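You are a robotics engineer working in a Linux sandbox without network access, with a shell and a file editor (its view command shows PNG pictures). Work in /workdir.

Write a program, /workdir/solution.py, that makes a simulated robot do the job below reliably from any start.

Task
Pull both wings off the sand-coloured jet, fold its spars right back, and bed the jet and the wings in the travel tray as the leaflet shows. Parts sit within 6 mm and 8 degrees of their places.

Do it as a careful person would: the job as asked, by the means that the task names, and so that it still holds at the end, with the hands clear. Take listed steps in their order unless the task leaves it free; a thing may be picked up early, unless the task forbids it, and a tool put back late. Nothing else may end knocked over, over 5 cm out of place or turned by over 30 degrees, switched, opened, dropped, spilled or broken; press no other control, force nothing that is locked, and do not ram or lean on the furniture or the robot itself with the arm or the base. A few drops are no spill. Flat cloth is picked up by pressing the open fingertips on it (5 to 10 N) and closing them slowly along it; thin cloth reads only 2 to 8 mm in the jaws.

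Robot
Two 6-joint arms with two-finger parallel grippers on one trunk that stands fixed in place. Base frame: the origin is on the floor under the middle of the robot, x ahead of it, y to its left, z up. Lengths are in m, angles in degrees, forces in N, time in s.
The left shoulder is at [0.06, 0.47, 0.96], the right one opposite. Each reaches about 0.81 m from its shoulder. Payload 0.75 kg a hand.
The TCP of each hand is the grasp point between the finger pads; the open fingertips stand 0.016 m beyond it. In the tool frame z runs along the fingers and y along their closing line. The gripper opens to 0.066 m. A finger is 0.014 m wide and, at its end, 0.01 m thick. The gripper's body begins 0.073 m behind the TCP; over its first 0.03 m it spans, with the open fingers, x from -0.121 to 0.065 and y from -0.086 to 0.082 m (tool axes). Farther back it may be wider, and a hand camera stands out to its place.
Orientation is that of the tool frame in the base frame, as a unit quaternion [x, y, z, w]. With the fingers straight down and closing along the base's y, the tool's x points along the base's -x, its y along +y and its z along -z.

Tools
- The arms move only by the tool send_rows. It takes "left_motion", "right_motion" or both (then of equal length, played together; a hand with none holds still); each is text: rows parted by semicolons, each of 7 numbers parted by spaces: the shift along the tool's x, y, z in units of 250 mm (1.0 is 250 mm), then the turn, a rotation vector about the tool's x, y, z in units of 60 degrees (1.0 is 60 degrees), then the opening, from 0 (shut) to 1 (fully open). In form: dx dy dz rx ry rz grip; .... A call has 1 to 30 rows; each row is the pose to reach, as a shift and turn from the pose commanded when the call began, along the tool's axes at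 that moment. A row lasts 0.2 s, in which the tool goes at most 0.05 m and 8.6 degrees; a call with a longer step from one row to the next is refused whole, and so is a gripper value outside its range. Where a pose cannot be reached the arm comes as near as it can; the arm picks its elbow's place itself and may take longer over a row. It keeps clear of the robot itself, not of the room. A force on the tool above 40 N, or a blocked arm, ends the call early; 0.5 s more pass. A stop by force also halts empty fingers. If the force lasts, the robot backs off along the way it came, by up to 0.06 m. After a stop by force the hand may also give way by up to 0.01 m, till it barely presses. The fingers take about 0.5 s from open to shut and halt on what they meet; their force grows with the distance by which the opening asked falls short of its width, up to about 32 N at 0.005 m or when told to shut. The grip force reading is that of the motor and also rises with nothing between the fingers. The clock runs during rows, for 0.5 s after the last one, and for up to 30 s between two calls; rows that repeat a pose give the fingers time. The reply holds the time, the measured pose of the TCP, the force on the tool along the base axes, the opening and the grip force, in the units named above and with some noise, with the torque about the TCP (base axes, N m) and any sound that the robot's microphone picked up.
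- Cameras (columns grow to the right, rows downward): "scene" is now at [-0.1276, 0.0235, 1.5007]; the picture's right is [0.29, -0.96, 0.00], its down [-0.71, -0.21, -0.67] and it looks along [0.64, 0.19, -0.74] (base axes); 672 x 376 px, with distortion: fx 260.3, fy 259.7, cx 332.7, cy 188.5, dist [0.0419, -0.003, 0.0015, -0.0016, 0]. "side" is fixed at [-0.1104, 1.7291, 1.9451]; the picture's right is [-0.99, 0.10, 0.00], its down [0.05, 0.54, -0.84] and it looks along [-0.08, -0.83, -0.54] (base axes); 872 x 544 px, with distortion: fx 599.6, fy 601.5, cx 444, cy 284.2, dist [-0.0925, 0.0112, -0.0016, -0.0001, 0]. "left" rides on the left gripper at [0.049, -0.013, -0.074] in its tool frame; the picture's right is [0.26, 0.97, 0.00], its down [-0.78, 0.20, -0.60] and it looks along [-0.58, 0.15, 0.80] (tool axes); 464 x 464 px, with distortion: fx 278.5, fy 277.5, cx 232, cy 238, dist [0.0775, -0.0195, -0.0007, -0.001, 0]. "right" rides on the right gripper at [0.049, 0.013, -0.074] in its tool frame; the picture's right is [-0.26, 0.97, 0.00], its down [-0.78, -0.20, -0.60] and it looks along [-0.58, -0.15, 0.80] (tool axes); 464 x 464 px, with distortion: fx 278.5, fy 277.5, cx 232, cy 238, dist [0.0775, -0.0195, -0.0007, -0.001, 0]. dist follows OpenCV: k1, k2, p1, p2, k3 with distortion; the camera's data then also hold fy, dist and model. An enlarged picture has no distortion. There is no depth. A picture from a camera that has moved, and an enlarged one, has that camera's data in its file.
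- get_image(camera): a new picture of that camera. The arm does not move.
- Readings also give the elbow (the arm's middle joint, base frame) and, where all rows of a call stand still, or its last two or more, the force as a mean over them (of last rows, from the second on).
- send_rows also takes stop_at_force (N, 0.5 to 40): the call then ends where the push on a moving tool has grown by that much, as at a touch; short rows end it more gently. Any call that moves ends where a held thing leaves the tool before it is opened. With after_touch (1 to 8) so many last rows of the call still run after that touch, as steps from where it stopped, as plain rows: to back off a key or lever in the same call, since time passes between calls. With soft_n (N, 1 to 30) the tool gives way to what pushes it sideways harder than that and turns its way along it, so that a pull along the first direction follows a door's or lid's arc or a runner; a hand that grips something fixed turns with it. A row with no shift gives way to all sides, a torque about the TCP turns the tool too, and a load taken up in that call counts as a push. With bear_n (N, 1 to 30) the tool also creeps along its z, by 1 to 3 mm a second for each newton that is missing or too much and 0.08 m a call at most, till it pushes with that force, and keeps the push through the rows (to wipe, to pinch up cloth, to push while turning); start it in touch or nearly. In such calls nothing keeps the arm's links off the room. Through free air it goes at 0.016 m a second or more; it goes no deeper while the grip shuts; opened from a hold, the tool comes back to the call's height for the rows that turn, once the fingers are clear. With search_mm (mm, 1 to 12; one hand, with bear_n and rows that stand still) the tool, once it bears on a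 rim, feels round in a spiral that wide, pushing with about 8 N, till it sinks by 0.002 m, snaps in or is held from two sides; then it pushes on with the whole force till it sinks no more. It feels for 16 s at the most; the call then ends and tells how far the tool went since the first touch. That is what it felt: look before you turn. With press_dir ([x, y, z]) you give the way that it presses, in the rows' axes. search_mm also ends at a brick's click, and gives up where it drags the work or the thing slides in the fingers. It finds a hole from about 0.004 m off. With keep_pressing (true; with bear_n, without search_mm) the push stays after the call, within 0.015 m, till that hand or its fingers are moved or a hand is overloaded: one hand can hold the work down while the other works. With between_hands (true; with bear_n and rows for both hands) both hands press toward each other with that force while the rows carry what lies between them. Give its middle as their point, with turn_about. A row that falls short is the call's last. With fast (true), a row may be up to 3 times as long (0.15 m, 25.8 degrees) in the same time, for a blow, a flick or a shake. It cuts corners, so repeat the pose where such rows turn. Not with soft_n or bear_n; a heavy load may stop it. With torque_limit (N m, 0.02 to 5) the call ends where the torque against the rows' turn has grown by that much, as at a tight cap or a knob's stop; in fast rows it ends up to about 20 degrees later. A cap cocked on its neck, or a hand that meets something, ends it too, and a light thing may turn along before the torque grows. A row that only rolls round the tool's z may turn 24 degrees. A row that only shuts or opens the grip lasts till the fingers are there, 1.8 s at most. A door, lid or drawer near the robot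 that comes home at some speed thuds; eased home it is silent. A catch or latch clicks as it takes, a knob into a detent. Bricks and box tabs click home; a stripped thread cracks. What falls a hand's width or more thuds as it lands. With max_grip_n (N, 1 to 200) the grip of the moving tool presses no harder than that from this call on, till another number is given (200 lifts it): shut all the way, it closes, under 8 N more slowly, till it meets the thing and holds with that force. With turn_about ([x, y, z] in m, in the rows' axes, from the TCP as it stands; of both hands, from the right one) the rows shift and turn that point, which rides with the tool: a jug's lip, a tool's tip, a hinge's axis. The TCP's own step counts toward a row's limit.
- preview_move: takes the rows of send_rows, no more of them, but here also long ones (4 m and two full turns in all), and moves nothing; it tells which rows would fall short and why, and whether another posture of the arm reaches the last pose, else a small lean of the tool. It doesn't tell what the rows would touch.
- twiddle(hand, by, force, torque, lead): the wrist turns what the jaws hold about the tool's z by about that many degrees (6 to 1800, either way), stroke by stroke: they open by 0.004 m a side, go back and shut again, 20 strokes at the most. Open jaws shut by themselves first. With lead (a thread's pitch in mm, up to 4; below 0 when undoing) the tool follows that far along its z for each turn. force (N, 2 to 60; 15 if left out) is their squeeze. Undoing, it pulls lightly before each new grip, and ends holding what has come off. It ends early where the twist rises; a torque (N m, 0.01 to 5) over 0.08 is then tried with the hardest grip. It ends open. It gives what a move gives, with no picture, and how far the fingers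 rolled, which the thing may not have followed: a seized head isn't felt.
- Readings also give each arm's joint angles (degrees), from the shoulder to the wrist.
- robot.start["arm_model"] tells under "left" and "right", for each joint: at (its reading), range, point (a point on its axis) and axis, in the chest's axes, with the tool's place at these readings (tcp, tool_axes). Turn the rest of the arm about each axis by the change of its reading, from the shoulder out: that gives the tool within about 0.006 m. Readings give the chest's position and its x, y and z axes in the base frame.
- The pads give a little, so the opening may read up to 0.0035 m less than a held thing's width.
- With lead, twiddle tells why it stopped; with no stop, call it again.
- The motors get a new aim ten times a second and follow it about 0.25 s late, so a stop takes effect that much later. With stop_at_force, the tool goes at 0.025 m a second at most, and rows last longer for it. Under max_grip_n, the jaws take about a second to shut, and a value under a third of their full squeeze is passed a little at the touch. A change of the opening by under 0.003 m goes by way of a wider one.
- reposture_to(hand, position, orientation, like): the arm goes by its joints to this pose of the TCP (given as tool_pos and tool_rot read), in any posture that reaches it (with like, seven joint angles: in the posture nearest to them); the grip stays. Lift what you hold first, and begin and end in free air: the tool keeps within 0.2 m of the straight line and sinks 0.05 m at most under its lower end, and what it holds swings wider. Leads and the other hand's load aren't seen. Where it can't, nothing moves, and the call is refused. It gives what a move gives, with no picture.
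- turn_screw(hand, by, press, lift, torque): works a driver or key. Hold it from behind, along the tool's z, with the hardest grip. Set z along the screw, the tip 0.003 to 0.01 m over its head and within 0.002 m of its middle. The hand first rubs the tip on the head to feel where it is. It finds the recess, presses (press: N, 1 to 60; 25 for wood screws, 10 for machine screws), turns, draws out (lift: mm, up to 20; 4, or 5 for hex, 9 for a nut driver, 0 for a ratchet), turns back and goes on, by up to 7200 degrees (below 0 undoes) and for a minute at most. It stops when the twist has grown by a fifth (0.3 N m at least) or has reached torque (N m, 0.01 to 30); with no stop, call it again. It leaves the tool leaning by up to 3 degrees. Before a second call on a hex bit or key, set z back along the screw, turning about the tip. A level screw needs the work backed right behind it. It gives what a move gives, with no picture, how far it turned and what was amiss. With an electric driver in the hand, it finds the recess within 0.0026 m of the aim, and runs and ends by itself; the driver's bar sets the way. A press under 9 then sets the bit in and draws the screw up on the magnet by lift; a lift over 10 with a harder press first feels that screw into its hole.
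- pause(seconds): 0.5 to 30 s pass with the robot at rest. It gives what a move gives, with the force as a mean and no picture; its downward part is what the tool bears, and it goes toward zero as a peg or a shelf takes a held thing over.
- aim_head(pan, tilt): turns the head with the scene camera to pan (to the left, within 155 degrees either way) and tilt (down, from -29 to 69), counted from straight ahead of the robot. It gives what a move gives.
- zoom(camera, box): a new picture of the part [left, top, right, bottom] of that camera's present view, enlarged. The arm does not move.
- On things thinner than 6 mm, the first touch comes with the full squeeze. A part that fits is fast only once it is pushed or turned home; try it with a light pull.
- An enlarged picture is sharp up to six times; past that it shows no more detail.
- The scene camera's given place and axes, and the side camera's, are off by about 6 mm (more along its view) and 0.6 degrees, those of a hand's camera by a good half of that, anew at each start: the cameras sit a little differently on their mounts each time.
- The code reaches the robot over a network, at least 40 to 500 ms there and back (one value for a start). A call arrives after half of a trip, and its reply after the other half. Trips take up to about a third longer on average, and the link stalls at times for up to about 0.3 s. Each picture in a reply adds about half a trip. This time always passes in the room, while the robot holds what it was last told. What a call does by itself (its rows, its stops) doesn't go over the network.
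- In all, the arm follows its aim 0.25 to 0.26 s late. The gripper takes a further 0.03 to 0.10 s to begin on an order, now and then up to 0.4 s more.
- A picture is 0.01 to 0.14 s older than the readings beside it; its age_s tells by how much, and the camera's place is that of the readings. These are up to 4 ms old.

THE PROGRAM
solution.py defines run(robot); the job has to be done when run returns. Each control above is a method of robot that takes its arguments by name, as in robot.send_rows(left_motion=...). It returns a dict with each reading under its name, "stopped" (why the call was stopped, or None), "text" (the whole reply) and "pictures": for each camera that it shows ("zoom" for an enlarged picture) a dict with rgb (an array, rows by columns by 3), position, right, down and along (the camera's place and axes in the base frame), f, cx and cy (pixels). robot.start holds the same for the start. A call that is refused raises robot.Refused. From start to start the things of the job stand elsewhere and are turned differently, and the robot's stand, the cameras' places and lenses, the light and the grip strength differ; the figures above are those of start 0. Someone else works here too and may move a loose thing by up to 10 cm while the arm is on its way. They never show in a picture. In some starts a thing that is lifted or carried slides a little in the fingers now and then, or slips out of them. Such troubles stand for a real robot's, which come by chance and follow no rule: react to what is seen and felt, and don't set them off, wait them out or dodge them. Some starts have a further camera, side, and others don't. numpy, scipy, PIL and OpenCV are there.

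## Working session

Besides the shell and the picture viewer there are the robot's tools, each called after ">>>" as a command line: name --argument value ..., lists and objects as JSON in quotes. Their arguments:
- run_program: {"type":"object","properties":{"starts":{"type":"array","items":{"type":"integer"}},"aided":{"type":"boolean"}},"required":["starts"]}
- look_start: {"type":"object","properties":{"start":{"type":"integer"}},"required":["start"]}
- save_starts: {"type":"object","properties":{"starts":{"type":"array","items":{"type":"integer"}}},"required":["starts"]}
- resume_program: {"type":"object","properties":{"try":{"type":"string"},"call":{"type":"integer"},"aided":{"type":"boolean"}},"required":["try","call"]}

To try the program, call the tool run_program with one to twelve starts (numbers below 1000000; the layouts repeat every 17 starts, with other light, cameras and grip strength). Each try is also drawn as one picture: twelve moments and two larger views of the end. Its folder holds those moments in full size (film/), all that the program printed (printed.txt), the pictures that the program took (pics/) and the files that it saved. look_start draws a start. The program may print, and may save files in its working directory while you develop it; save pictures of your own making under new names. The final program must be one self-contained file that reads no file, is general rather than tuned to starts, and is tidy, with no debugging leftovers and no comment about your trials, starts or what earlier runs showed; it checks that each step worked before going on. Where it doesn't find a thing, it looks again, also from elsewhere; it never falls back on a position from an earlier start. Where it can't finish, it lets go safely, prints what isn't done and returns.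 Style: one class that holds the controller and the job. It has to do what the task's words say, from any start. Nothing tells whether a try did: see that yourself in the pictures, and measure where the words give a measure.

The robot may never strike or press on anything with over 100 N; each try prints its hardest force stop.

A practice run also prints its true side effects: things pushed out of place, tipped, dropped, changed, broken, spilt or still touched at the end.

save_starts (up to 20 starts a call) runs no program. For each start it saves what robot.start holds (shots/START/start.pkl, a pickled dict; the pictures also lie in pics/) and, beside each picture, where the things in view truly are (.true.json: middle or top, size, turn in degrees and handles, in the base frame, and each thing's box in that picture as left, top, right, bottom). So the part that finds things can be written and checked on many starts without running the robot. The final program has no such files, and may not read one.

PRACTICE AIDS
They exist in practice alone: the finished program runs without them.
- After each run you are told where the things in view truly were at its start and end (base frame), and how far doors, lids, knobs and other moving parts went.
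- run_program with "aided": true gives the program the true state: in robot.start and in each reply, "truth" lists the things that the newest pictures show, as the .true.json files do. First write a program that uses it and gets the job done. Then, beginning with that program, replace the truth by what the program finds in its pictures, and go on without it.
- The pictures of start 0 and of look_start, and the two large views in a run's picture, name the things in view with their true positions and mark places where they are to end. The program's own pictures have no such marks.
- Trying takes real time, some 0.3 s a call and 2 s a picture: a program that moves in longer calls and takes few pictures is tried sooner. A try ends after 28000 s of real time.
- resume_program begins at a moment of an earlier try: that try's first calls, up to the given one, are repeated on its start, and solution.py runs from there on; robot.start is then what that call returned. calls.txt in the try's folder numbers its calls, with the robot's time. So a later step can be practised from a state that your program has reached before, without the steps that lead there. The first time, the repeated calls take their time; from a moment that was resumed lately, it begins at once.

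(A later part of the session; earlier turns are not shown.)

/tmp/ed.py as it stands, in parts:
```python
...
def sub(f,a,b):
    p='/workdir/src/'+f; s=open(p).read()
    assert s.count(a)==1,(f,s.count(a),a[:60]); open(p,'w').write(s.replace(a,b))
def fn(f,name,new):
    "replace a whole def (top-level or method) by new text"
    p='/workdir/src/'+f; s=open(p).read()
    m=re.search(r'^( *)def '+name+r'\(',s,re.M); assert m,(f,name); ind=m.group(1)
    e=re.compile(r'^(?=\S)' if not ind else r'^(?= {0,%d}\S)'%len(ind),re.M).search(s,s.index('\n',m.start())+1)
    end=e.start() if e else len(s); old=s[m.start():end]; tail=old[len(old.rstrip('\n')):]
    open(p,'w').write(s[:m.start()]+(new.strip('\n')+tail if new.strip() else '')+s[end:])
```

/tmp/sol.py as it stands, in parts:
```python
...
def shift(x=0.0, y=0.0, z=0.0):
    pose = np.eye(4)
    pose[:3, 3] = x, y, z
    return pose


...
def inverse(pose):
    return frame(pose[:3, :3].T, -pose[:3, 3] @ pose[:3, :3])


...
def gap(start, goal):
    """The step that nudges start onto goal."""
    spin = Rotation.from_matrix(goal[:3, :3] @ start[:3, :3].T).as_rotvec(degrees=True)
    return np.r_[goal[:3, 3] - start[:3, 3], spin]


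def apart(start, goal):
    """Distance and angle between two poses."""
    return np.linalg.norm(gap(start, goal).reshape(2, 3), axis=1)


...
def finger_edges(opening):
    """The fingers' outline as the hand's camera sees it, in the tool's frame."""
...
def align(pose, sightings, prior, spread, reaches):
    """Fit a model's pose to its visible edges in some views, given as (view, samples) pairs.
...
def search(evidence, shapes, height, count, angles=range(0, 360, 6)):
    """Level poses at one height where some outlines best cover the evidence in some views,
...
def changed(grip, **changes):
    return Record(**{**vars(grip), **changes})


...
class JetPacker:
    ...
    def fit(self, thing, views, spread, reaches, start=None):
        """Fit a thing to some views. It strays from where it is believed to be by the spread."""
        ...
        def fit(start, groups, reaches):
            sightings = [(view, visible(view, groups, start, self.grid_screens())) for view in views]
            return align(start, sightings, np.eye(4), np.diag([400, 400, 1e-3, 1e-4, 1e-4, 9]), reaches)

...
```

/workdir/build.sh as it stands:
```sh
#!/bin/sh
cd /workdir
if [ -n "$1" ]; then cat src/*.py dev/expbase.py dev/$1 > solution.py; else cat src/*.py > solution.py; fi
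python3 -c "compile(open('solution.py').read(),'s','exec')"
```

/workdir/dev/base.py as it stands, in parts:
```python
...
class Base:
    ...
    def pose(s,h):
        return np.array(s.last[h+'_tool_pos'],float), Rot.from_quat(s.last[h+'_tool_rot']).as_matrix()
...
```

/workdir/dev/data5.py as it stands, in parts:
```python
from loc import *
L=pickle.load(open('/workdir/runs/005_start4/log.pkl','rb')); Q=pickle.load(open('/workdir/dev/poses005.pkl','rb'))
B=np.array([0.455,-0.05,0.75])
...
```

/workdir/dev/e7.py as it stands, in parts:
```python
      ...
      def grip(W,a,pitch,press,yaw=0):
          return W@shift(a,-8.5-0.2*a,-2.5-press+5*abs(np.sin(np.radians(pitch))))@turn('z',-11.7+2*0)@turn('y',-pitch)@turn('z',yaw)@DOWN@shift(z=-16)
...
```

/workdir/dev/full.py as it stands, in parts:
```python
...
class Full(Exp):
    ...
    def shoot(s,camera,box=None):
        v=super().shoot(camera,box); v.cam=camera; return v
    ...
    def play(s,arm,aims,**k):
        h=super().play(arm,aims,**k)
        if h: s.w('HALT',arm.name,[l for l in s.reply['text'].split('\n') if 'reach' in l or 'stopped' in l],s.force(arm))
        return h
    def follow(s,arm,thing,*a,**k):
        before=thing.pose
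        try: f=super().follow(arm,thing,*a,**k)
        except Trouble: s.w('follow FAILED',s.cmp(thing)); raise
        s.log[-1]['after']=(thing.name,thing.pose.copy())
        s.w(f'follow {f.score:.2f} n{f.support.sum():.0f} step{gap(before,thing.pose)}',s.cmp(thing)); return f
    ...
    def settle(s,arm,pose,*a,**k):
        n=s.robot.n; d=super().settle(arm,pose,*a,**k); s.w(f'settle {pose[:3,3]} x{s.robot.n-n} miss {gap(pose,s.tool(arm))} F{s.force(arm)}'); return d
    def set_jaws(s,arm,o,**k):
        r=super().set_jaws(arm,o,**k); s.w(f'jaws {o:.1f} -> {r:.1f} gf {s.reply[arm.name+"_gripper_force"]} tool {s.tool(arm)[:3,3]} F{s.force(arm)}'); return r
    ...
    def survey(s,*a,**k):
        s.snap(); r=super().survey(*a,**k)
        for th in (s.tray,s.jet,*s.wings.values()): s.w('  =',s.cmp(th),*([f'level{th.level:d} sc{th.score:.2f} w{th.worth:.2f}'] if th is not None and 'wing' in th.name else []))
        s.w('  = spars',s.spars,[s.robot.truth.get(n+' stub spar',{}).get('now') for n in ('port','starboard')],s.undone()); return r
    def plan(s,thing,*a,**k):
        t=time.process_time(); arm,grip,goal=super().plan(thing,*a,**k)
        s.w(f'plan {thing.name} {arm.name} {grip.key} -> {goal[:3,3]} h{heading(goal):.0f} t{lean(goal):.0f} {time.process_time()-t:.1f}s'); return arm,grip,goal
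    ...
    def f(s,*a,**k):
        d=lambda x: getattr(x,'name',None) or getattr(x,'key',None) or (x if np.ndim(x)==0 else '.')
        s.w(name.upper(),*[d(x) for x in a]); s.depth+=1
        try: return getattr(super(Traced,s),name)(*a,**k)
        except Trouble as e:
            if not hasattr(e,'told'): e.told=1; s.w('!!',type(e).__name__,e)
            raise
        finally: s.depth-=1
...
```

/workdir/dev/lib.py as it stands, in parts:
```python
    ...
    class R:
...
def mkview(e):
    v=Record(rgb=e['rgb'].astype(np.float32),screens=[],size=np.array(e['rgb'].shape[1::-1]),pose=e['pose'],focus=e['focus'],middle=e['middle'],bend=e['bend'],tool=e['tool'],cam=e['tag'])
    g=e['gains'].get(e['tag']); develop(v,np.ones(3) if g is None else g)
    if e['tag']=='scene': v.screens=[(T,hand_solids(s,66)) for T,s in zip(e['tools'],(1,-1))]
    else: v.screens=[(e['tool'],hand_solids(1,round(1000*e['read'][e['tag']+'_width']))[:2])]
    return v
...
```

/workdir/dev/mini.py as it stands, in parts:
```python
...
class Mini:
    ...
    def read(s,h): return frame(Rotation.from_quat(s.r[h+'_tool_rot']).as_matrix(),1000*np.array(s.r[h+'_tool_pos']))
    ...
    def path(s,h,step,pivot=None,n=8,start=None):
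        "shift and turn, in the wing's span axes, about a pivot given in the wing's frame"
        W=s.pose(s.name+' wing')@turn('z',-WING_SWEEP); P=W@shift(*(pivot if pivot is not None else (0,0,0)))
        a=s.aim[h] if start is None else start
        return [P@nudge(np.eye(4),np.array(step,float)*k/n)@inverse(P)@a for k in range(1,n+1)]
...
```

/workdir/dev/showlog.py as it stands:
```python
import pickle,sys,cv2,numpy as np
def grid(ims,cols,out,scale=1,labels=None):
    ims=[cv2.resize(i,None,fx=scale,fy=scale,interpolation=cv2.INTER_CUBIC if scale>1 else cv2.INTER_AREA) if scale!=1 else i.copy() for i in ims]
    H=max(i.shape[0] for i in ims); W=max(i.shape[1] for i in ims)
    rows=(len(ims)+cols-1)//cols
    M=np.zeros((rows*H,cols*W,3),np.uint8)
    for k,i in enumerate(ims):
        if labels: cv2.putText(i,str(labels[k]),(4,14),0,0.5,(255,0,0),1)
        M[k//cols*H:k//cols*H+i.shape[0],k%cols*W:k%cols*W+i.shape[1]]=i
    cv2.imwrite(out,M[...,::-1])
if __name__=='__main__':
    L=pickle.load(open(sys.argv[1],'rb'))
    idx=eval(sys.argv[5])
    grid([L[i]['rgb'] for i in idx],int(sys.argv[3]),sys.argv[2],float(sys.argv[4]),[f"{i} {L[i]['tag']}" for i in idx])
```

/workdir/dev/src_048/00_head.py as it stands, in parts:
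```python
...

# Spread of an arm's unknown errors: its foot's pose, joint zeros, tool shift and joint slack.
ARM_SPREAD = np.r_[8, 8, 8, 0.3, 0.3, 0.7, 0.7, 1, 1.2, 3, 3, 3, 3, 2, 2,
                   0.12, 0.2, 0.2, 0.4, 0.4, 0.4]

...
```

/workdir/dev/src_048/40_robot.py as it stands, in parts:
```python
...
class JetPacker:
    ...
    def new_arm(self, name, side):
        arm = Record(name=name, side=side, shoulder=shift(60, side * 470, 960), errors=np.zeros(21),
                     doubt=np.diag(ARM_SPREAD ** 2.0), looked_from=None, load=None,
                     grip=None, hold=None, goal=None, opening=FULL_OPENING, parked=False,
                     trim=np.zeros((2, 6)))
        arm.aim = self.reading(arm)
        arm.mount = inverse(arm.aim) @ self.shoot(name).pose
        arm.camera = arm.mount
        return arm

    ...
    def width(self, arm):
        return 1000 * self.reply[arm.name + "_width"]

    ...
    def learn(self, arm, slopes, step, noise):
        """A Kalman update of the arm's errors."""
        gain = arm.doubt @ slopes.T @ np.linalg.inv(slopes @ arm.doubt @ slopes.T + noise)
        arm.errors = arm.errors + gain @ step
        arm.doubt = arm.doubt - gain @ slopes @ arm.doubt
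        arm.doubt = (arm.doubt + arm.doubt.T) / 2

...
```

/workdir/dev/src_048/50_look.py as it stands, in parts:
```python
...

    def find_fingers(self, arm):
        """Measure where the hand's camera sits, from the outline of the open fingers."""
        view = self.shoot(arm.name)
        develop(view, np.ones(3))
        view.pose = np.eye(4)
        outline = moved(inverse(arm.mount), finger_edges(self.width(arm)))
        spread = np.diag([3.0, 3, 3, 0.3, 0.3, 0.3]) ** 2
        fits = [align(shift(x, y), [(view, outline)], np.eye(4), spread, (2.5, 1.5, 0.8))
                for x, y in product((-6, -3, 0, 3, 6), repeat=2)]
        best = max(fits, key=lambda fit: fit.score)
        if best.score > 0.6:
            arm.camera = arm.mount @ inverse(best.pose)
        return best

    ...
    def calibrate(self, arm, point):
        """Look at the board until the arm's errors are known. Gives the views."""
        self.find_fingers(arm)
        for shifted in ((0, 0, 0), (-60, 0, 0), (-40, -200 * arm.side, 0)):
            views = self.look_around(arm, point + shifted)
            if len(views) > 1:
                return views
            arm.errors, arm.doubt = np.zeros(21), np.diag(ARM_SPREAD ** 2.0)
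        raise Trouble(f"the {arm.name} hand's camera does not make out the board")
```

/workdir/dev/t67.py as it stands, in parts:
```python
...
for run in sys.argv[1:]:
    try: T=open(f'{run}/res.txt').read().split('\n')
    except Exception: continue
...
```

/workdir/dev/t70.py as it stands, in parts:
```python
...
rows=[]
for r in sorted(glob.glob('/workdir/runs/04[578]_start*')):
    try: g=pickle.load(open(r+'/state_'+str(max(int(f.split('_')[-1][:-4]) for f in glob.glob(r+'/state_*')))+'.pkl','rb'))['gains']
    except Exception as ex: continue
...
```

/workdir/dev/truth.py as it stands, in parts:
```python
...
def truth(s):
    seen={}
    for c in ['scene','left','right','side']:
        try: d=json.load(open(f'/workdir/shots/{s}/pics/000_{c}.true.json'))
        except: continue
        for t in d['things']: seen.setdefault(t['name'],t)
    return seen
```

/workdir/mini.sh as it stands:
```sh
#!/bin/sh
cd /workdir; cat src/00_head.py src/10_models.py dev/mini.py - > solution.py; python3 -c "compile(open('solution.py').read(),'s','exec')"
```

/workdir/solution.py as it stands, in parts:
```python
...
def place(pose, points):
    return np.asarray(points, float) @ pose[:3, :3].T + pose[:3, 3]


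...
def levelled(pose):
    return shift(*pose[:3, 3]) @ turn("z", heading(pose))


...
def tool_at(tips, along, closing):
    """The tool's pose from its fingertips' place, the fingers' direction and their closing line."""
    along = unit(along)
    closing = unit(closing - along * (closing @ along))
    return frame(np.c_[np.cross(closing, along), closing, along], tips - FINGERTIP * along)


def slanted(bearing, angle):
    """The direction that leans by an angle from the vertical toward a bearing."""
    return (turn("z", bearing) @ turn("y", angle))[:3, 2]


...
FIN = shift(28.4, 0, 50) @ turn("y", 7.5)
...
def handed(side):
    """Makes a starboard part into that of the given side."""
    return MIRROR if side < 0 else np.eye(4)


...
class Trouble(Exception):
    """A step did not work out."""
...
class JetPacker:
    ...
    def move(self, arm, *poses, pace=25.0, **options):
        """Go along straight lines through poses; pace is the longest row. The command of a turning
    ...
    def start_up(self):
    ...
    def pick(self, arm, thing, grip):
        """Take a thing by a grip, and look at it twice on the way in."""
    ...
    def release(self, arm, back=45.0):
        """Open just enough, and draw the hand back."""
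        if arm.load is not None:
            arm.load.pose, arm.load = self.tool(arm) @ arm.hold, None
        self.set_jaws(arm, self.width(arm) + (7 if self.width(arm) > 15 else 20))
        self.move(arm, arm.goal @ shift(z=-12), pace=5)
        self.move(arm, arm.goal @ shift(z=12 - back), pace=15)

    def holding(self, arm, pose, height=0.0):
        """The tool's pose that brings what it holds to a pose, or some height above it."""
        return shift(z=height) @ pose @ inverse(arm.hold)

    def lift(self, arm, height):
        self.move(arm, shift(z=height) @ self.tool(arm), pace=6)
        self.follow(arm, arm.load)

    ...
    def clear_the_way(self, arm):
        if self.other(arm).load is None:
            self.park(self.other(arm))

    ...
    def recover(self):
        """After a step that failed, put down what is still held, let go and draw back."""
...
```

```bash
cd /workdir; cat > dev/t71.py <<'EOF'
from lib import *
import re
rows=[]; 
for r in sorted(glob.glob('/workdir/runs/04[578]_start*')):
    fs=sorted(glob.glob(r+'/state_*'),key=lambda f:int(f.split('_')[-1][:-4]))
    if not fs: continue
    d=pickle.load(open(fs[-1],'rb')); R=open(r+'/res.txt').read().split('\n')
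    # picks on the mat: height of the lowest fingertip corner when closed
    hs={'left':[], 'right':[]}; cur=None
    for k,l in enumerate(R):
        m=re.search(r'PICK (left|right) (\w+) wing \((-?\d+), (-?\d+), (-?\d+), (-?\d+)\)',l)
        if m: cur=[m.group(1),int(m.group(5)),None]
        m=re.search(r'follow .* wing \[ *(\S+) +(\S+) +(\S+) *\] h\S+ t(\S+)',l)
        if m and cur: cur[2]=(float(m.group(3)),float(m.group(4)))
        m=re.search(r'jaws 0.0 -> (\S+) gf \S+ tool \[ *(\S+) +(\S+) +(\S+) *\]',l)
        if m and cur:
            if cur[2] and abs(cur[2][0]-2.7)<1.2 and cur[2][1]<2:
                p=np.radians(cur[1]); ok=not any('!!' in x for x in R[k:k+5])
                hs[cur[0]].append(f'{float(m.group(4))-16*np.cos(p)-5*abs(np.sin(p)):.1f}'+('' if ok else '!'))
            cur=None
    for a in d['arms']:
        g=gap(a.mount,a.camera); rows.append(np.r_[a.side,g[:3],a.errors[12:15]])
        print(r[14:].replace('_start',' '),a.name[0],g[:3].round(1),a.errors[12:15].round(1),' '.join(hs[a.name]))
rows=np.array(rows)
for s in (1,-1):
    q=rows[(rows[:,0]==s)&(np.abs(rows[:,1:4]).sum(1)>0)]; print(s,len(q),q.mean(0),q.std(0))
EOF
cd dev; python3 t71.py | sed 's/  */ /g; s/\[ /[/g'
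```

```text
045 18 l [-6.2 0.3 -0.8] [3. -1.3 -0.6] 0.2 -0.3
045 18 r [-4.3 0.7 -3.3] [3.9 -0.5 1. ] -0.2 -0.2 2.1
045 19 l [1.3 -2.5 -3.7] [1.9 0.1 -0.9] 0.6 -0.5
045 19 r [-3.5 3.2 -1.7] [3.5 -0.7 1. ] 2.4 -0.6
045 23 l [1.8 2.7 -2.2] [3.6 -0.7 0.6] 1.2 -0.0
045 23 r [-3.4 0. -5.7] [4.3 0.4 0.3] 0.6 0.6
045 24 l [-3.4 1.7 -5.4] [3.2 -1.7 0.2] 0.5
045 24 r [-5.8 -2.1 4.6] [4. 1. 1.6] -0.9 -0.5
045 25 l [-2.1 -1.1 -2.1] [3.7 1. 0.4] -0.5
045 25 r [-7.5 -0.2 3.3] [3.3 -0.3 0.4] 0.9 0.5
045 27 l [-7.2 -1.1 2.7] [2.3 2.7 5.4] -4.6 -3.7
045 27 r [-2.3 -2. -0.2] [2.2 0.3 0.2] 1.2 0.4
045 28 l [-2.2 -1.7 -1.9] [2.7 -2. -1.1] 1.3 0.8
045 28 r [-4.1 4. 1.1] [4.7 0.5 0.1] 2.6 0.0
045 30 l [-2.4 -0.7 -0.6] [3.7 -1. -1. ] 0.6 1.5
045 30 r [-2.5 -1. -2.6] [4.5 0.1 0.1] 1.0 1.2
045 32 l [2.7 0.1 -2.6] [3.1 0.4 -0.4] 0.9 1.4
045 32 r [1.5 3.5 -3. ] [3.8 0.2 0.3] 0.2 -0.3
045 34 l [-7.1 0.5 3.3] [4.6 0.1 -1.2] 0.8 1.2
045 34 r [1. -0.4 -5.4] [2.7 0.1 1.2] 1.3 0.1
045 39 l [0. 0. 0.] [-3.5 1.2 3.3] -3.1 -3.0
045 39 r [-4.7 -2.6 -0.3] [4.8 0.1 0. ] 1.9 -0.2
045 43 l [-6. 0.3 -0.3] [2.7 -0.7 -0.1] 0.7 3.4
045 43 r [-5.1 1.8 -4.3] [4.4 -0.8 -0.4] 0.4 0.4
047 37 l [-5.7 1.5 1. ] [3.6 -1.2 -0.7] 
047 37 r [-6. -1.4 -5. ] [3.5 1.1 0. ] 
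047 38 l [-0.8 -1.9 -0.1] [4.7 0.5 -0.9] 1.2 0.9 -0.1
047 38 r [-1. 2.6 -1.1] [2.3 -0.5 0.2] 0.6 1.2
047 41 l [-4.7 1. 2.6] [4.3 -0.2 -0.2] 0.9 1.8
047 41 r [-1.8 -0.5 -3. ] [4.9 2.2 -3.3] 8.1 9.6
047 46 l [-4.4 -1.8 6.5] [2.6 -0.9 0.2] 1.1 -0.3
047 46 r [-7.6 4.7 1. ] [4.6 0.2 1.1] 0.1 -0.9
047 49 l [-6.4 2.7 -1.7] [2.8 0.6 -1. ] 2.3
047 49 r [-1.5 3.8 -4.2] [3.3 -0.1 2.5] -0.1
047 50 l [-2.5 -3.8 3.6] [3. 0.7 0.8] 0.4 -0.1
047 50 r [0. 0. 0.] [-7.1 -2.1 1.5] 2.3 3.3
047 51 l [-2.3 0.9 -1.8] [5.1 -0.8 -1.9] 1.2 1.7 1.5
047 51 r [-0. -2.2 0.3] [2.8 1.2 0.5] 0.5 0.6
047 66 l [-5.7 -0.8 3.8] [3.5 0.9 0.4] -0.1
047 66 r [0. 0. 0.] [-7.6 -2.8 1.3] 2.8
047 68 l [-4.3 0.2 -0.9] [3.4 1. -1.3] 0.4 1.6
047 68 r [-1.3 4.3 -3.1] [4. -0.4 0.1] 3.2 0.7
047 83 l [-4.4 1.4 2. ] [2. -1.7 3.5] -3.3 -2.0 -3.4 -2.4
047 83 r [-2.2 -1.1 -1.6] [2.8 2.5 -1.1] 
047 85 l [-7.5 1.5 -2.8] [4.8 -0.7 -0.8] 0.2 0.6 1.3
047 85 r [-4.5 -2.5 -1.9] [4.1 1.7 -0.2] 1.5 2.7
048 100 l [-0.1 1.5 0.6] [3.7 -1.9 -1.5] 1.8 0.8
048 100 r [-2.5 1.9 -1.5] [4.9 1.7 0.3] 0.4 0.4
048 102 l [-1.1 -2. -4.7] [3.2 0.7 -1.6] 0.9 4.3
048 102 r [-4.9 3.1 5.5] [4.7 -0.1 -0.2] 1.4 2.6
048 103 l [-4.1 -0.8 -1.4] [5.2 0.1 -1.3] -0.5 0.4
048 103 r [-4. -0.9 0.2] [3. 0.4 0.1] 0.8 1.0
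048 109 l [-3.8 1.2 3.3] [4.3 0.3 0.2] 0.0
048 109 r [2.4 -0.5 0.7] [3.7 2.3 -4.6] 4.5 5.8
048 112 l [0. 0. 0.] [-6.1 2.2 3.5] -1.9 -3.2
048 112 r [-6.2 -4.1 3.5] [4.6 0.8 0.4] 0.9 2.5
048 113 l [-4.8 0.7 0.6] [2.3 -1.3 -0.6] 0.4
048 113 r [-5.4 3.6 -1.3] [4.2 0.8 0.3] 0.6 4.2
048 115 l [-1.6 -1.7 -1.3] [3.9 0.9 -1.8] 0.9 4.7 1.0! -1.1! 0.9! 1.1!
048 115 r [-5.1 0.5 -5.2] [3.7 -0.3 -1.6] 2.5 1.4
048 118 l [-3.5 3.3 -3.1] [3.4 -1.3 -1.1] 1.6 1.9 1.2 0.9
048 118 r [-6.5 1. 0.7] [4.6 1.2 -0.5] 1.9! 2.3 1.5
048 119 l [-5.3 -0.5 1.9] [2.1 1. 1.7] -2.7 -2.6 -2.7
048 119 r [-3.4 -1.2 1.3] [3.8 -0.4 0.6] 1.4 1.7
048 37 l [-5.7 1.5 1. ] [4.1 -1.4 -1.3] -0.9! 0.2 1.8
048 37 r [-6. -1.4 -5. ] [4.1 1.4 -0.8] 0.4 1.5
048 48 l [-5.9 -0.9 1.1] [3.7 0.3 1.1] -0.9 0.7 0.8
048 48 r [-3.7 -1.7 3.6] [0.5 2.7 8.1] -5.7 -3.9! -0.8! -0.5! -2.6! -6.7
048 49 l [-6.5 2.7 -1.7] [3.4 0.4 -0.6] 0.5 3.1
048 49 r [-1.5 3.8 -4.2] [4.1 -0.1 1. ] 0.6 -0.7
1 33 [1. -3.69 0.13 -0.16 3.45 -0.22 -0.22] [0. 2.61 1.67 2.66 0.86 1.08 1.48]
-1 33 [-1. -3.43 0.51 -1.14 3.77 0.57 0.28] [0. 2.46 2.41 3.02 0.93 0.95 1.87]
```

```bash
cd /workdir; cat > dev/t72.py <<'EOF'
from lib import *
import re
out=[]
for r in sorted(glob.glob('/workdir/runs/04[578]_start*')):
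    fs=sorted(glob.glob(r+'/state_*'),key=lambda f:int(f.split('_')[-1][:-4]))
    if not fs: continue
    d=pickle.load(open(fs[-1],'rb')); d0=pickle.load(open(fs[0],'rb')); L=pickle.load(open(r+'/log.pkl','rb'))
    for a,a0 in zip(d['arms'],d0['arms']):
        es=[e for e in L if e['tag']==a.name][:3]
        out.append(dict(run=r[14:],name=a.name,mount=a.mount,camera=a.camera,errors=a.errors,errors0=a0.errors,es=[{k:e[k] for k in('rgb','pose','focus','middle','bend','tool','tag','gains','read')} for e in es]))
pickle.dump(out,open('/tmp/fing.pkl','wb'))
EOF
cat > dev/t73.py <<'EOF'
from lib import *
D=pickle.load(open('/tmp/fing.pkl','rb')); rows=[]
for d in D:
    views=[mkview(e) for e in d['es']]; cam=shift(x=-3.6)@d['mount']
    for v in views: v.pose=cam
    outline=finger_edges(1000*d['es'][0]['read'][d['name']+'_width'])
    spread=np.diag([4.0,4,4,1e-3,1e-3,1e-3])**2; t=time.time()
    fits=[align(shift(*s),[(v,outline) for v in views],np.eye(4),spread,(2.5,1.5,0.8)) for s in product((-8,-4,0,4,8),(-4,0,4),(-6,0,6))]
    best=max(fits,key=lambda f:f.score)
    second=max([f.score for f in fits if apart(f.pose,best.pose)[0]>2.5]+[0])
    new=gap(d['mount'],inverse(best.pose)@cam)[:3]; old=gap(d['mount'],d['camera'])[:3]
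    kin=d['errors'][12:15]+old-new; rows.append(np.r_[kin,best.score,second])
    if np.abs(new-old).max()>1.5 or best.score<0.75 or np.abs(kin-(3.6,0,0)).max()>2.2: print(d['run'],d['name'][0],'old',old.round(1),'new',new.round(1),'kin',kin.round(1),f'{best.score:.2f} {second:.2f} {time.time()-t:.1f}s')
rows=np.array(rows); print(rows.mean(0),rows.std(0),rows.min(0),rows.max(0))
EOF
cd dev; python3 t72.py; timeout 500 python3 t73.py | sed 's/  */ /g; s/\[ /[/g'
```

```text
045_start27 l old [-7.2 -1.1 2.7] new [-9.1 1.2 8.4] kin [4.2 0.5 -0.3] 0.79 0.64 0.7s
045_start39 l old [0. 0. 0.] new [-9.3 2.8 3.8] kin [5.8 -1.6 -0.5] 0.94 0.67 0.8s
047_start41 r old [-1.8 -0.5 -3. ] new [0.5 2.1 -9.2] kin [2.6 -0.4 2.9] 0.90 0.55 0.8s
047_start49 r old [-1.5 3.8 -4.2] new [-1.7 3.9 -4.5] kin [3.5 -0.3 2.8] 0.87 0.56 0.8s
047_start50 r old [0. 0. 0.] new [-11.1 -0.8 1.8] kin [4. -1.3 -0.4] 0.78 0.55 0.8s
047_start66 r old [0. 0. 0.] new [-10.4 -3.1 1.3] kin [2.9 0.4 -0. ] 0.80 0.51 0.9s
047_start83 l old [-4.4 1.4 2. ] new [-6.1 0.6 6.4] kin [3.7 -0.9 -1. ] 0.90 0.57 0.9s
047_start83 r old [-2.2 -1.1 -1.6] new [0. 1.4 -8.6] kin [0.5 0. 5.9] 0.87 0.54 0.9s
048_start109 r old [2.4 -0.5 0.7] new [4.8 2.1 -5.2] kin [1.3 -0.3 1.4] 0.80 0.64 0.8s
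048_start112 l old [0. 0. 0.] new [-10. 3.3 3.3] kin [3.8 -1.1 0.2] 0.89 0.62 0.8s
048_start119 l old [-5.3 -0.5 1.9] new [-6.4 0.9 5.5] kin [3.2 -0.4 -1.9] 0.82 0.54 0.8s
048_start48 r old [-3.7 -1.7 3.6] new [-6.5 -0.3 11.1] kin [3.4 1.3 0.6] 0.79 0.48 0.8s
[3.72 -0.06 0.06 0.86 0.56] [0.93 0.91 1.21 0.05 0.05] [0.54 -1.98 -1.91 0.77 0.45] [5.81 1.81 5.9 0.97 0.67]
```

```bash
cd /workdir; cat > /tmp/e1.py <<'EOF'
import sys; sys.path.insert(0,'/workdir/dev')
from ed import *
fn('50_look.py','find_fingers','''    def find_fingers(self, arm, views):
        """Measure where the hand's camera sits, from the outline of the open fingers in its views."""
        sightings = [(changed(view, pose=arm.camera), finger_edges(self.width(arm))) for view in views]
        spread = np.diag([25.0] * 3 + [1e-6] * 3)
        best = max((align(shift(*start), sightings, np.eye(4), spread, (2.5, 1.5, 0.8))
                    for start in product((-8, -4, 0, 4, 8), (-6, -2, 2, 6), (-9, -3, 3, 9))),
                   key=lambda fit: fit.score)
        offset = best.pose[:3, 3] if best.score > 0.6 else (ARM_GUESS - arm.errors)[12:15]
        arm.camera = shift(*-offset) @ arm.camera
        arm.errors[12:15] += offset
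        self.learn(arm, np.eye(21)[12:15], (ARM_GUESS - arm.errors)[12:15], np.eye(3))
''')
sub('50_look.py','''        self.find_fingers(arm)
        for shifted''','''        for shifted''')
sub('50_look.py','''            if len(views) > 1:
                return views
            arm.errors, arm.doubt = np.zeros(21), np.diag(ARM_SPREAD ** 2.0)''','''            if len(views) > 1:
                self.find_fingers(arm, views)
                return views
            arm.errors, arm.doubt = ARM_GUESS.copy(), np.diag(ARM_SPREAD ** 2.0)''')
sub('40_robot.py','errors=np.zeros(21),','errors=ARM_GUESS.copy(),')
sub('40_robot.py','arm.camera = arm.mount\n','arm.camera = shift(*-ARM_GUESS[12:15]) @ arm.mount\n')
sub('00_head.py','''# Spread of an arm's unknown errors: its foot's pose, joint zeros, tool shift and joint slack.
ARM_SPREAD = np.r_[8, 8, 8, 0.3, 0.3, 0.7, 0.7, 1, 1.2, 3, 3, 3, 3, 2, 2,
                   0.12, 0.2, 0.2, 0.4, 0.4, 0.4]''','''# An arm's unknown errors: its foot's pose, joint zeros, fingers' shift and joint slack. The
# fingers sit a little beside the wrist's axis.
ARM_GUESS = np.r_[np.zeros(12), 3.6, np.zeros(8)]
ARM_SPREAD = np.r_[8, 8, 8, 0.3, 0.3, 0.7, 0.7, 1, 1.2, 3, 3, 3, 3, 3, 3,
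                   0.12, 0.2, 0.2, 0.4, 0.4, 0.4]''')
EOF
python3 /tmp/e1.py; cat dev/t67.py; cd dev; timeout 500 python3 t67.py $(cd ../runs; ls -d 04[578]_start*) 2>&1 | tail -40 | cut -c1-170
```

```text
# droop of the held jet between looks (true tilt about the grip), with grip force
from lib import *
import re
rows=[]
for run in sys.argv[1:]:
    try: T=open(f'{run}/res.txt').read().split('\n')
    except Exception: continue
    for i,l in enumerate(T):
        m=re.match(r'\[ *(\d+) +\d+s\] +SET_JET_DOWN (\w+)',l)
        if not m: continue
        plan=[q for q in T[i::-1] if 'plan jet' in q][0].split('plan jet')[1].split('h-')[0].split(' h')[0]; gf=re.search(r'-> ([\d.]+) gf ([\d.]+)',T[i-1])
        tt=[]; note=''
        for q in T[i+1:]:
            f=re.search(r'follow .*jet \[ *(\S+) +(\S+) +(\S+?) *\].* tt(\d+)',q)
            if f: tt.append(int(f.group(4)))
            if 'left the tool' in q: note='SLIP'
            if 'RELEASE' in q: break
        rows.append((max(tt or [0]),run[-12:],m.group(1),gf and gf.groups(),plan[:26],'tray' if '-21' in plan else 'mat',tt,note))
for r in sorted(rows,key=lambda r:-r[0])[:26]: print(*r[1:])
print(len(rows)); print('weak:'); 
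for r in sorted([r for r in rows if r[3] and r[5]=='tray'],key=lambda r:float(r[3][1]))[:14]: print(*r[1:])
0
weak:
```

```bash
cd /workdir/dev; timeout 500 python3 t67.py ../runs/04[4578]_start* 2>&1 | sed "s/starts\?//; s/[(),']//g; s/  */ /g" | head -42 | cut -c1-130; cat x_grip.py | head -40
```

```text
048_115 198 2.1 22.8 right 0 -1 35 1 -> [ tray [0 0 13 1 6 0 0] 
048_115 265 2.0 23.0 right 0 -1 35 1 -> [ mat [3 0 12 1 1 0 0 0 0] 
/045_25 79 2.4 22.2 right 0 -1 45 1 -> [ tray [5 2 10 11 1 1] 
048_112 159 2.2 21.1 right 0 -1 45 1 -> [ tray [4 2 3 10 2 1] 
/047_41 111 2.0 33.3 right 0 -1 35 1 -> [ tray [8 4 1 1 1 1 1 1] 
/047_49 109 2.0 31.7 right 0 -1 35 -1 -> mat [2 8 8] 
048_115 94 2.2 23.3 left 0 -1 35 1 -> [- mat [5 8 5 1] 
048_118 186 1.8 32.4 right 0 -1 35 1 -> [ tray [8 0 0 0 1 0] 
/047_38 75 2.0 32.8 left 0 -1 35 1 -> [- mat [7 2 1 1] 
/047_41 82 1.9 33.0 right 0 -1 45 1 -> [ tray [7 1] 
/047_49 319 2.1 32.3 right 0 1 35 -1 -> [ tray [7 1 1 1 1 1 0] 
048_100 310 2.2 28.9 right 0 1 35 -1 -> [ tray [7 1 0 1 1 1 0 0 0 0] 
/047_66 310 2.3 20.8 right 0 1 35 -1 -> [ tray [4 6 2 1 1 1 0 0 1] 
/047_68 251 2.4 33.1 left 0 -1 35 1 -> [- mat [6 2] SLIP
/047_85 561 2.0 32.4 left 0 1 20 1 -> [-2 mat [0 5 6 6 6] 
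/045_18 118 1.9 33.5 right 0 -1 45 1 -> [ tray [5 2 4 1 0 1 0] 
/045_28 154 2.1 28.0 left 0 -1 0 1 -> [-6 mat [5 2 2 2 2 2 2] 
/045_30 134 2.1 32.8 right 0 -1 35 1 -> [ tray [5 2 1 4 1 0 1] 
/047_38 106 2.1 33.4 right 0 -1 35 1 -> [ tray [5 1 4 1 1 1 1] 
/047_68 416 2.1 33.2 left 0 -1 20 1 -> [- mat [5 2 1] 
/047_83 489 2.1 33.4 right 0 1 35 -1 -> [ tray [5 1] SLIP
/047_83 510 1.9 32.6 right 0 -1 20 -1 -> tray [5 2 0 1 1 1] 
/047_85 425 2.1 32.4 left 0 -1 35 1 -> [- mat [5 4 3] 
/047_85 718 2.0 32.0 right 0 1 20 -1 -> [ tray [5 2 1 1 1 1] 
048_102 54 2.0 32.5 left 0 -1 0 1 -> [-4 mat [2 5 0] 
048_103 126 2.0 32.7 left 0 -1 35 1 -> [- mat [5 1 1] 
87
weak:
/047_50 165 2.0 20.6 right 0 -1 35 1 -> [ tray [1 0 0 0 1 0] 
/047_66 310 2.3 20.8 right 0 1 35 -1 -> [ tray [4 6 2 1 1 1 0 0 1] 
/047_50 138 2.6 20.9 right 0 -1 45 1 -> [ tray [1 3] 
048_112 159 2.2 21.1 right 0 -1 45 1 -> [ tray [4 2 3 10 2 1] 
/048_37 272 2.3 21.7 right 0 -1 35 1 -> [ tray [3 1] SLIP
/048_37 305 2.1 22.0 right 0 1 35 1 -> [ tray [4 1 1 1 1 1 1] 
/045_25 79 2.4 22.2 right 0 -1 45 1 -> [ tray [5 2 10 11 1 1] 
048_109 113 2.1 22.3 right 0 1 35 -1 -> [ tray [5 0 1 2 2 1 1] 
048_115 198 2.1 22.8 right 0 -1 35 1 -> [ tray [0 0 13 1 6 0 0] 
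/045_39 162 2.0 22.9 right 0 -1 35 1 -> [ tray [4 3 1 1 1 1] 
/048_48 323 2.0 23.9 right 0 1 35 -1 -> [ tray [1 0 1 0 1 1 1 2 2 1] 
/045_24 110 2.1 24.4 right 0 -1 45 1 -> [ tray [4 3 1 1 0 0 0] 
/047_51 274 1.9 25.5 right 0 1 35 -1 -> [ tray [1 1 1 0 0 0] 
/045_32 291 2.1 25.9 right 0 1 35 -1 -> [ tray [1 1 1 1 1 0 0] 
def experiment(e):
    arm=e.right; jet=e.jet; home=levelled(jet.pose); home[2,3]=0
    def tilt(): return e.robot.truth['sand-coloured jet']['tilt']
    for side,pitch,y,z in ((-1,35,-137,-2),(-1,45,-127,-1),(-1,55,-123,0),(1,35,-137,-2),(-1,55,-133,0),(-1,35,-130,-2),(1,45,-127,-1),(-1,45,-136,-1)):
        fin=handed(side)@FIN; along=fin[:3,:3]@-slanted(-90,pitch)
        grip=Record(key=(0,side,pitch,1),width=2.2,force=200.0,opening=26.0,pose=tool_at(place(fin,(0,y,z)),along,side*fin[:3,0]),cost=0)
        try:
            e.clear_the_way(arm); e.pick(arm,jet,grip); w=e.width(arm); out=[]
            e.lift(arm,20); out.append(tilt())
            e.settle(arm,e.holding(arm,home,24),within=4,tries=2); e.follow(arm,jet); out.append(tilt())
            for amp in (8,14,20,28,38):
                a=arm.aim; e.play(arm,[shift(z=amp)@a,shift(z=amp)@a,a,a,shift(z=amp)@a,shift(z=amp)@a,a,a]); e.follow(arm,jet); out.append((amp,tilt(),round(jet.pose[2,3])))
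                if tilt()>4: break
            print(side,pitch,y,'w',round(w,1),out)
            e.settle(arm,e.holding(arm,home,3),within=2,tries=2,pace=4); e.move(arm,e.holding(arm,home,-1),pace=3); e.release(arm,60); e.follow(arm,jet,with_scene=True,doubt=5)
        except Trouble as t:
            print(side,pitch,y,'trouble',t); e.recover(); e.survey(); jet=e.jet
```

```bash
cd /workdir; cat > dev/x_grip2.py <<'EOF'

def experiment(e):
    e.survey(e.start_up()); out=open('grips.txt','w')
    def tilt(arm): e.shoot(arm.name); return e.robot.truth['sand-coloured jet']['tilt']
    rng=np.random.default_rng(int(e.jet.pose[0,3]*1e4)%100000)
    G=[(35,-137,-2),(35,-130,-2),(35,-124,-2),(45,-142,-1),(45,-136,-1),(45,-130,-1),(55,-139,0),(55,-133,0),(20,-142,-3),(20,-134,-3),(63,-140,1)]
    for k in rng.permutation(len(G)):
        pitch,y,z=G[k]; jet=e.jet; home=levelled(jet.pose); home[2,3]=0; side=int(rng.choice((-1,1))); grips=[]
        for sd,way in product((-1,1),(-1,1)):
            fin=handed(sd)@FIN; along=fin[:3,:3]@-slanted(-90,pitch)
            grips.append(Record(key=(0,sd,pitch,way),width=2.2,force=200.0,opening=26.0,pose=tool_at(place(fin,(0,y,z)),along,way*sd*fin[:3,0]),cost=6*(sd!=side)+2*(way<0)))
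        try:
            e.failures.clear(); arm,grip,_=e.plan(jet,[home],grips=grips)
            e.clear_the_way(arm); e.pick(arm,jet,grip); w=e.width(arm); gf=e.reply[arm.name+'_gripper_force']; res=[]
            e.lift(arm,20); res.append(tilt(arm))
            e.settle(arm,e.holding(arm,home,18),within=4,tries=2); e.follow(arm,jet); t0=tilt(arm); last=None
            for force in (22,19,16.5,14,12,10,8):
                a=arm.aim; halt=e.play(arm,[a,a,a,shift(z=7)@a,shift(z=7)@a,a,a],max_grip_n=force); t=tilt(arm); res.append(t)
                if halt or abs(t-t0)>2: break
                last=e.reply[arm.name+'_gripper_force']
            print(pitch,y,arm.name,grip.key[1],grip.key[3],'w',round(w,1),'gf',gf,'held',last,'t0',t0,res,file=out,flush=True)
            if halt: raise Trouble(halt)
            e.set_jaws(arm,0,max_grip_n=200); e.follow(arm,jet)
            e.settle(arm,e.holding(arm,home,3),within=2,tries=2,pace=4); e.move(arm,e.holding(arm,home,-1),pace=3); e.release(arm,60); e.follow(arm,jet,with_scene=True,doubt=5)
            e.jet.pose=shift(z=-jet.pose[2,3])@levelled(jet.pose)
        except Trouble as t:
            print('#',pitch,y,'trouble',t,file=out,flush=True); e.recover(); e.survey()
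EOF
./build.sh full.py; cat dev/x_grip2.py >> solution.py
```

```text
(no output)
```

>>> run_program --starts '[4,6,8,21,23,25]' --aided true

```text
start 4: the program ran to its end; ended at 644 s after 406 calls; force stops 0; side effects: none; picture: runs/050_start4/film.png
truly, at the start (base frame, m): sand-coloured jet middle [0.497, 0.278, 0.8], turned -133.0 degrees; sand-coloured port wing middle [0.347, 0.118, 0.753], turned -101.0 degrees; sand-coloured starboard wing middle [0.585, 0.119, 0.753], turned -90.0 degrees; travel board middle [0.455, -0.05, 0.747], turned -90.0 degrees; port stub spar middle [0.405, 0.298, 0.797], turned to 0.0 degrees (shut 48.0, open 0.0); travel tray middle [0.435, -0.265, 0.763], turned -90.0 degrees; starboard stub spar middle [0.524, 0.187, 0.797], turned to 0.0 degrees (shut 48.0, open 0.0)
truly, at the end (base frame, m): sand-coloured jet middle [0.5, 0.297, 0.8], turned -135.0 degrees; sand-coloured port wing middle [0.347, 0.118, 0.753], turned -101.0 degrees; sand-coloured starboard wing middle [0.585, 0.119, 0.753], turned -90.0 degrees; starboard stub spar middle [0.523, 0.205, 0.797], turned to 0.6 degrees (shut 48.0, open 0.0); port stub spar middle [0.408, 0.32, 0.797], turned to 0.2 degrees (shut 48.0, open 0.0); travel board middle [0.455, -0.05, 0.747], turned -90.0 degrees; travel tray middle [0.435, -0.265, 0.763], turned -90.0 degrees
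truly, parts that move: port stub spar turns from 48 (shut) to 0 (open) degrees: 0 at the start, 0 to 0.2 on the way, 0.2 at the end; starboard stub spar turns from 48 (shut) to 0 (open) degrees: 0 at the start, 0 to 0.6 on the way, 0.6 at the end
calls 406 wall 746 cpu 50

start 6: the program ran to its end; ended at 571 s after 405 calls; force stops 0; side effects: none; picture: runs/050_start6/film.png
truly, at the start (base frame, m): sand-coloured jet middle [0.534, 0.234, 0.8], turned -129.0 degrees; sand-coloured port wing middle [0.346, 0.108, 0.753], turned -96.0 degrees; sand-coloured starboard wing middle [0.584, 0.118, 0.753], turned -90.0 degrees; port stub spar middle [0.44, 0.247, 0.797], turned to 0.0 degrees (shut 48.0, open 0.0); travel board middle [0.455, -0.05, 0.747], turned -90.0 degrees; starboard stub spar middle [0.568, 0.145, 0.797], turned to 0.0 degrees (shut 48.0, open 0.0); travel tray middle [0.435, -0.265, 0.763], turned -90.0 degrees
truly, at the end (base frame, m): sand-coloured jet middle [0.55, 0.219, 0.8], turned -132.0 degrees; sand-coloured port wing middle [0.346, 0.108, 0.753], turned -96.0 degrees; sand-coloured starboard wing middle [0.584, 0.117, 0.753], turned -81.0 degrees; port stub spar middle [0.457, 0.237, 0.797], turned to 0.5 degrees (shut 48.0, open 0.0); travel board middle [0.455, -0.05, 0.747], turned -90.0 degrees; starboard stub spar middle [0.578, 0.129, 0.797], turned to 0.5 degrees (shut 48.0, open 0.0); travel tray middle [0.435, -0.265, 0.763], turned -90.0 degrees
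truly, parts that move: port stub spar turns from 48 (shut) to 0 (open) degrees: 0 at the start, 0 to 0.5 on the way, 0.5 at the end; starboard stub spar turns from 48 (shut) to 0 (open) degrees: 0 at the start, 0 to 0.5 on the way, 0.5 at the end
calls 405 wall 694 cpu 51

start 8: the program ran to its end; ended at 567 s after 368 calls; force stops 0; side effects: none; picture: runs/050_start8/film.png
truly, at the start (base frame, m): sand-coloured jet middle [0.485, 0.254, 0.8], turned -95.0 degrees; sand-coloured port wing middle [0.335, 0.128, 0.753], turned -60.0 degrees; sand-coloured starboard wing middle [0.626, 0.131, 0.753], turned -115.0 degrees; port stub spar middle [0.4, 0.212, 0.797], turned to 0.0 degrees (shut 48.0, open 0.0); starboard stub spar middle [0.562, 0.199, 0.797], turned to 0.0 degrees (shut 48.0, open 0.0); travel tray middle [0.435, -0.265, 0.763], turned -90.0 degrees; travel board middle [0.455, -0.05, 0.747], turned -90.0 degrees
truly, at the end (base frame, m): sand-coloured jet middle [0.494, 0.254, 0.8], turned -97.0 degrees; sand-coloured port wing middle [0.336, 0.128, 0.753], turned -60.0 degrees; sand-coloured starboard wing middle [0.626, 0.131, 0.753], turned -115.0 degrees; port stub spar middle [0.407, 0.215, 0.797], turned to 0.1 degrees (shut 48.0, open 0.0); travel tray middle [0.435, -0.265, 0.763], turned -90.0 degrees
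truly, parts that move: port stub spar turns from 48 (shut) to 0 (open) degrees: 0 at the start, 0 to 0.2 on the way, 0.1 at the end; starboard stub spar turns from 48 (shut) to 0 (open) degrees: 0 at the start, 0 to 0.6 on the way, 0.6 at the end
calls 368 wall 635 cpu 47

start 21: the program ran to its end; ended at 555 s after 373 calls; force stops 0; side effects: none; picture: runs/050_start21/film.png
truly, at the start (base frame, m): sand-coloured jet middle [0.497, 0.278, 0.8], turned -133.0 degrees; sand-coloured port wing middle [0.347, 0.118, 0.753], turned -101.0 degrees; sand-coloured starboard wing middle [0.585, 0.119, 0.753], turned -90.0 degrees; travel board middle [0.455, -0.05, 0.747], turned -90.0 degrees; travel tray middle [0.435, -0.265, 0.763], turned -90.0 degrees; starboard stub spar middle [0.524, 0.187, 0.797], turned to 0.0 degrees (shut 48.0, open 0.0); port stub spar middle [0.404, 0.298, 0.797], turned to 0.0 degrees (shut 48.0, open 0.0)
truly, at the end (base frame, m): sand-coloured jet middle [0.505, 0.265, 0.8], turned -134.0 degrees; sand-coloured port wing middle [0.347, 0.118, 0.753], turned -101.0 degrees; sand-coloured starboard wing middle [0.585, 0.119, 0.753], turned -90.0 degrees; starboard stub spar middle [0.53, 0.174, 0.797], turned to 0.6 degrees (shut 48.0, open 0.0); port stub spar middle [0.413, 0.287, 0.797], turned to 0.0 degrees (shut 48.0, open 0.0); travel board middle [0.455, -0.05, 0.747], turned -90.0 degrees; travel tray middle [0.435, -0.265, 0.763], turned -90.0 degrees
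truly, parts that move: starboard stub spar turns from 48 (shut) to 0 (open) degrees: 0 at the start, 0 to 0.7 on the way, 0.6 at the end; port stub spar turns from 48 (shut) to 0 (open) degrees: 0 at the start, 0 to 0.3 on the way, 0 at the end
calls 373 wall 675 cpu 53

start 23: the program ran to its end; ended at 603 s after 400 calls; force stops 0; side effects: none; picture: runs/050_start23/film.png
truly, at the start (base frame, m): sand-coloured jet middle [0.534, 0.234, 0.8], turned -129.0 degrees; sand-coloured port wing middle [0.346, 0.108, 0.753], turned -96.0 degrees; sand-coloured starboard wing middle [0.584, 0.118, 0.753], turned -90.0 degrees; port stub spar middle [0.44, 0.247, 0.797], turned to 0.0 degrees (shut 48.0, open 0.0); travel tray middle [0.435, -0.265, 0.763], turned -90.0 degrees; travel board middle [0.455, -0.05, 0.747], turned -90.0 degrees; starboard stub spar middle [0.568, 0.145, 0.797], turned to 0.0 degrees (shut 48.0, open 0.0)
truly, at the end (base frame, m): sand-coloured jet middle [0.539, 0.231, 0.8], turned -156.0 degrees; sand-coloured port wing middle [0.346, 0.108, 0.753], turned -96.0 degrees; sand-coloured starboard wing middle [0.584, 0.118, 0.753], turned -87.0 degrees; port stub spar middle [0.462, 0.286, 0.797], turned to 0.5 degrees (shut 48.0, open 0.0); starboard stub spar middle [0.527, 0.137, 0.797], turned to 1.2 degrees (shut 48.0, open 0.0); travel board middle [0.455, -0.05, 0.747], turned -90.0 degrees; travel tray middle [0.435, -0.265, 0.763], turned -90.0 degrees
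truly, parts that move: port stub spar turns from 48 (shut) to 0 (open) degrees: 0 at the start, 0 to 0.5 on the way, 0.5 at the end; starboard stub spar turns from 48 (shut) to 0 (open) degrees: 0 at the start, 0 to 1.2 on the way, 1.2 at the end
calls 400 wall 713 cpu 46

start 25: the program ran to its end; ended at 822 s after 453 calls; force stops 0; side effects: none; picture: runs/050_start25/film.png
truly, at the start (base frame, m): sand-coloured jet middle [0.485, 0.254, 0.8], turned -95.0 degrees; sand-coloured port wing middle [0.335, 0.128, 0.753], turned -60.0 degrees; sand-coloured starboard wing middle [0.626, 0.131, 0.753], turned -115.0 degrees; port stub spar middle [0.4, 0.213, 0.797], turned to 0.0 degrees (shut 48.0, open 0.0); starboard stub spar middle [0.562, 0.199, 0.797], turned to 0.0 degrees (shut 48.0, open 0.0); travel board middle [0.455, -0.05, 0.747], turned -90.0 degrees; travel tray middle [0.435, -0.265, 0.763], turned -90.0 degrees
truly, at the end (base frame, m): sand-coloured jet middle [0.489, 0.26, 0.8], turned -98.0 degrees; sand-coloured port wing middle [0.335, 0.128, 0.753], turned -60.0 degrees; sand-coloured starboard wing middle [0.626, 0.131, 0.753], turned -115.0 degrees; travel board middle [0.455, -0.05, 0.747], turned -90.0 degrees; port stub spar middle [0.401, 0.223, 0.797], turned to 0.1 degrees (shut 48.0, open 0.0); starboard stub spar middle [0.563, 0.201, 0.797], turned to 0.7 degrees (shut 48.0, open 0.0); travel tray middle [0.435, -0.265, 0.763], turned -90.0 degrees; travel leaflet middle [0.76, -0.236, 0.873], turned -93.0 degrees
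truly, parts that move: port stub spar turns from 48 (shut) to 0 (open) degrees: 0 at the start, 0 to 0.2 on the way, 0.1 at the end; starboard stub spar turns from 48 (shut) to 0 (open) degrees: 0 at the start, 0 to 0.7 on the way, 0.7 at the end
calls 453 wall 881 cpu 45
```

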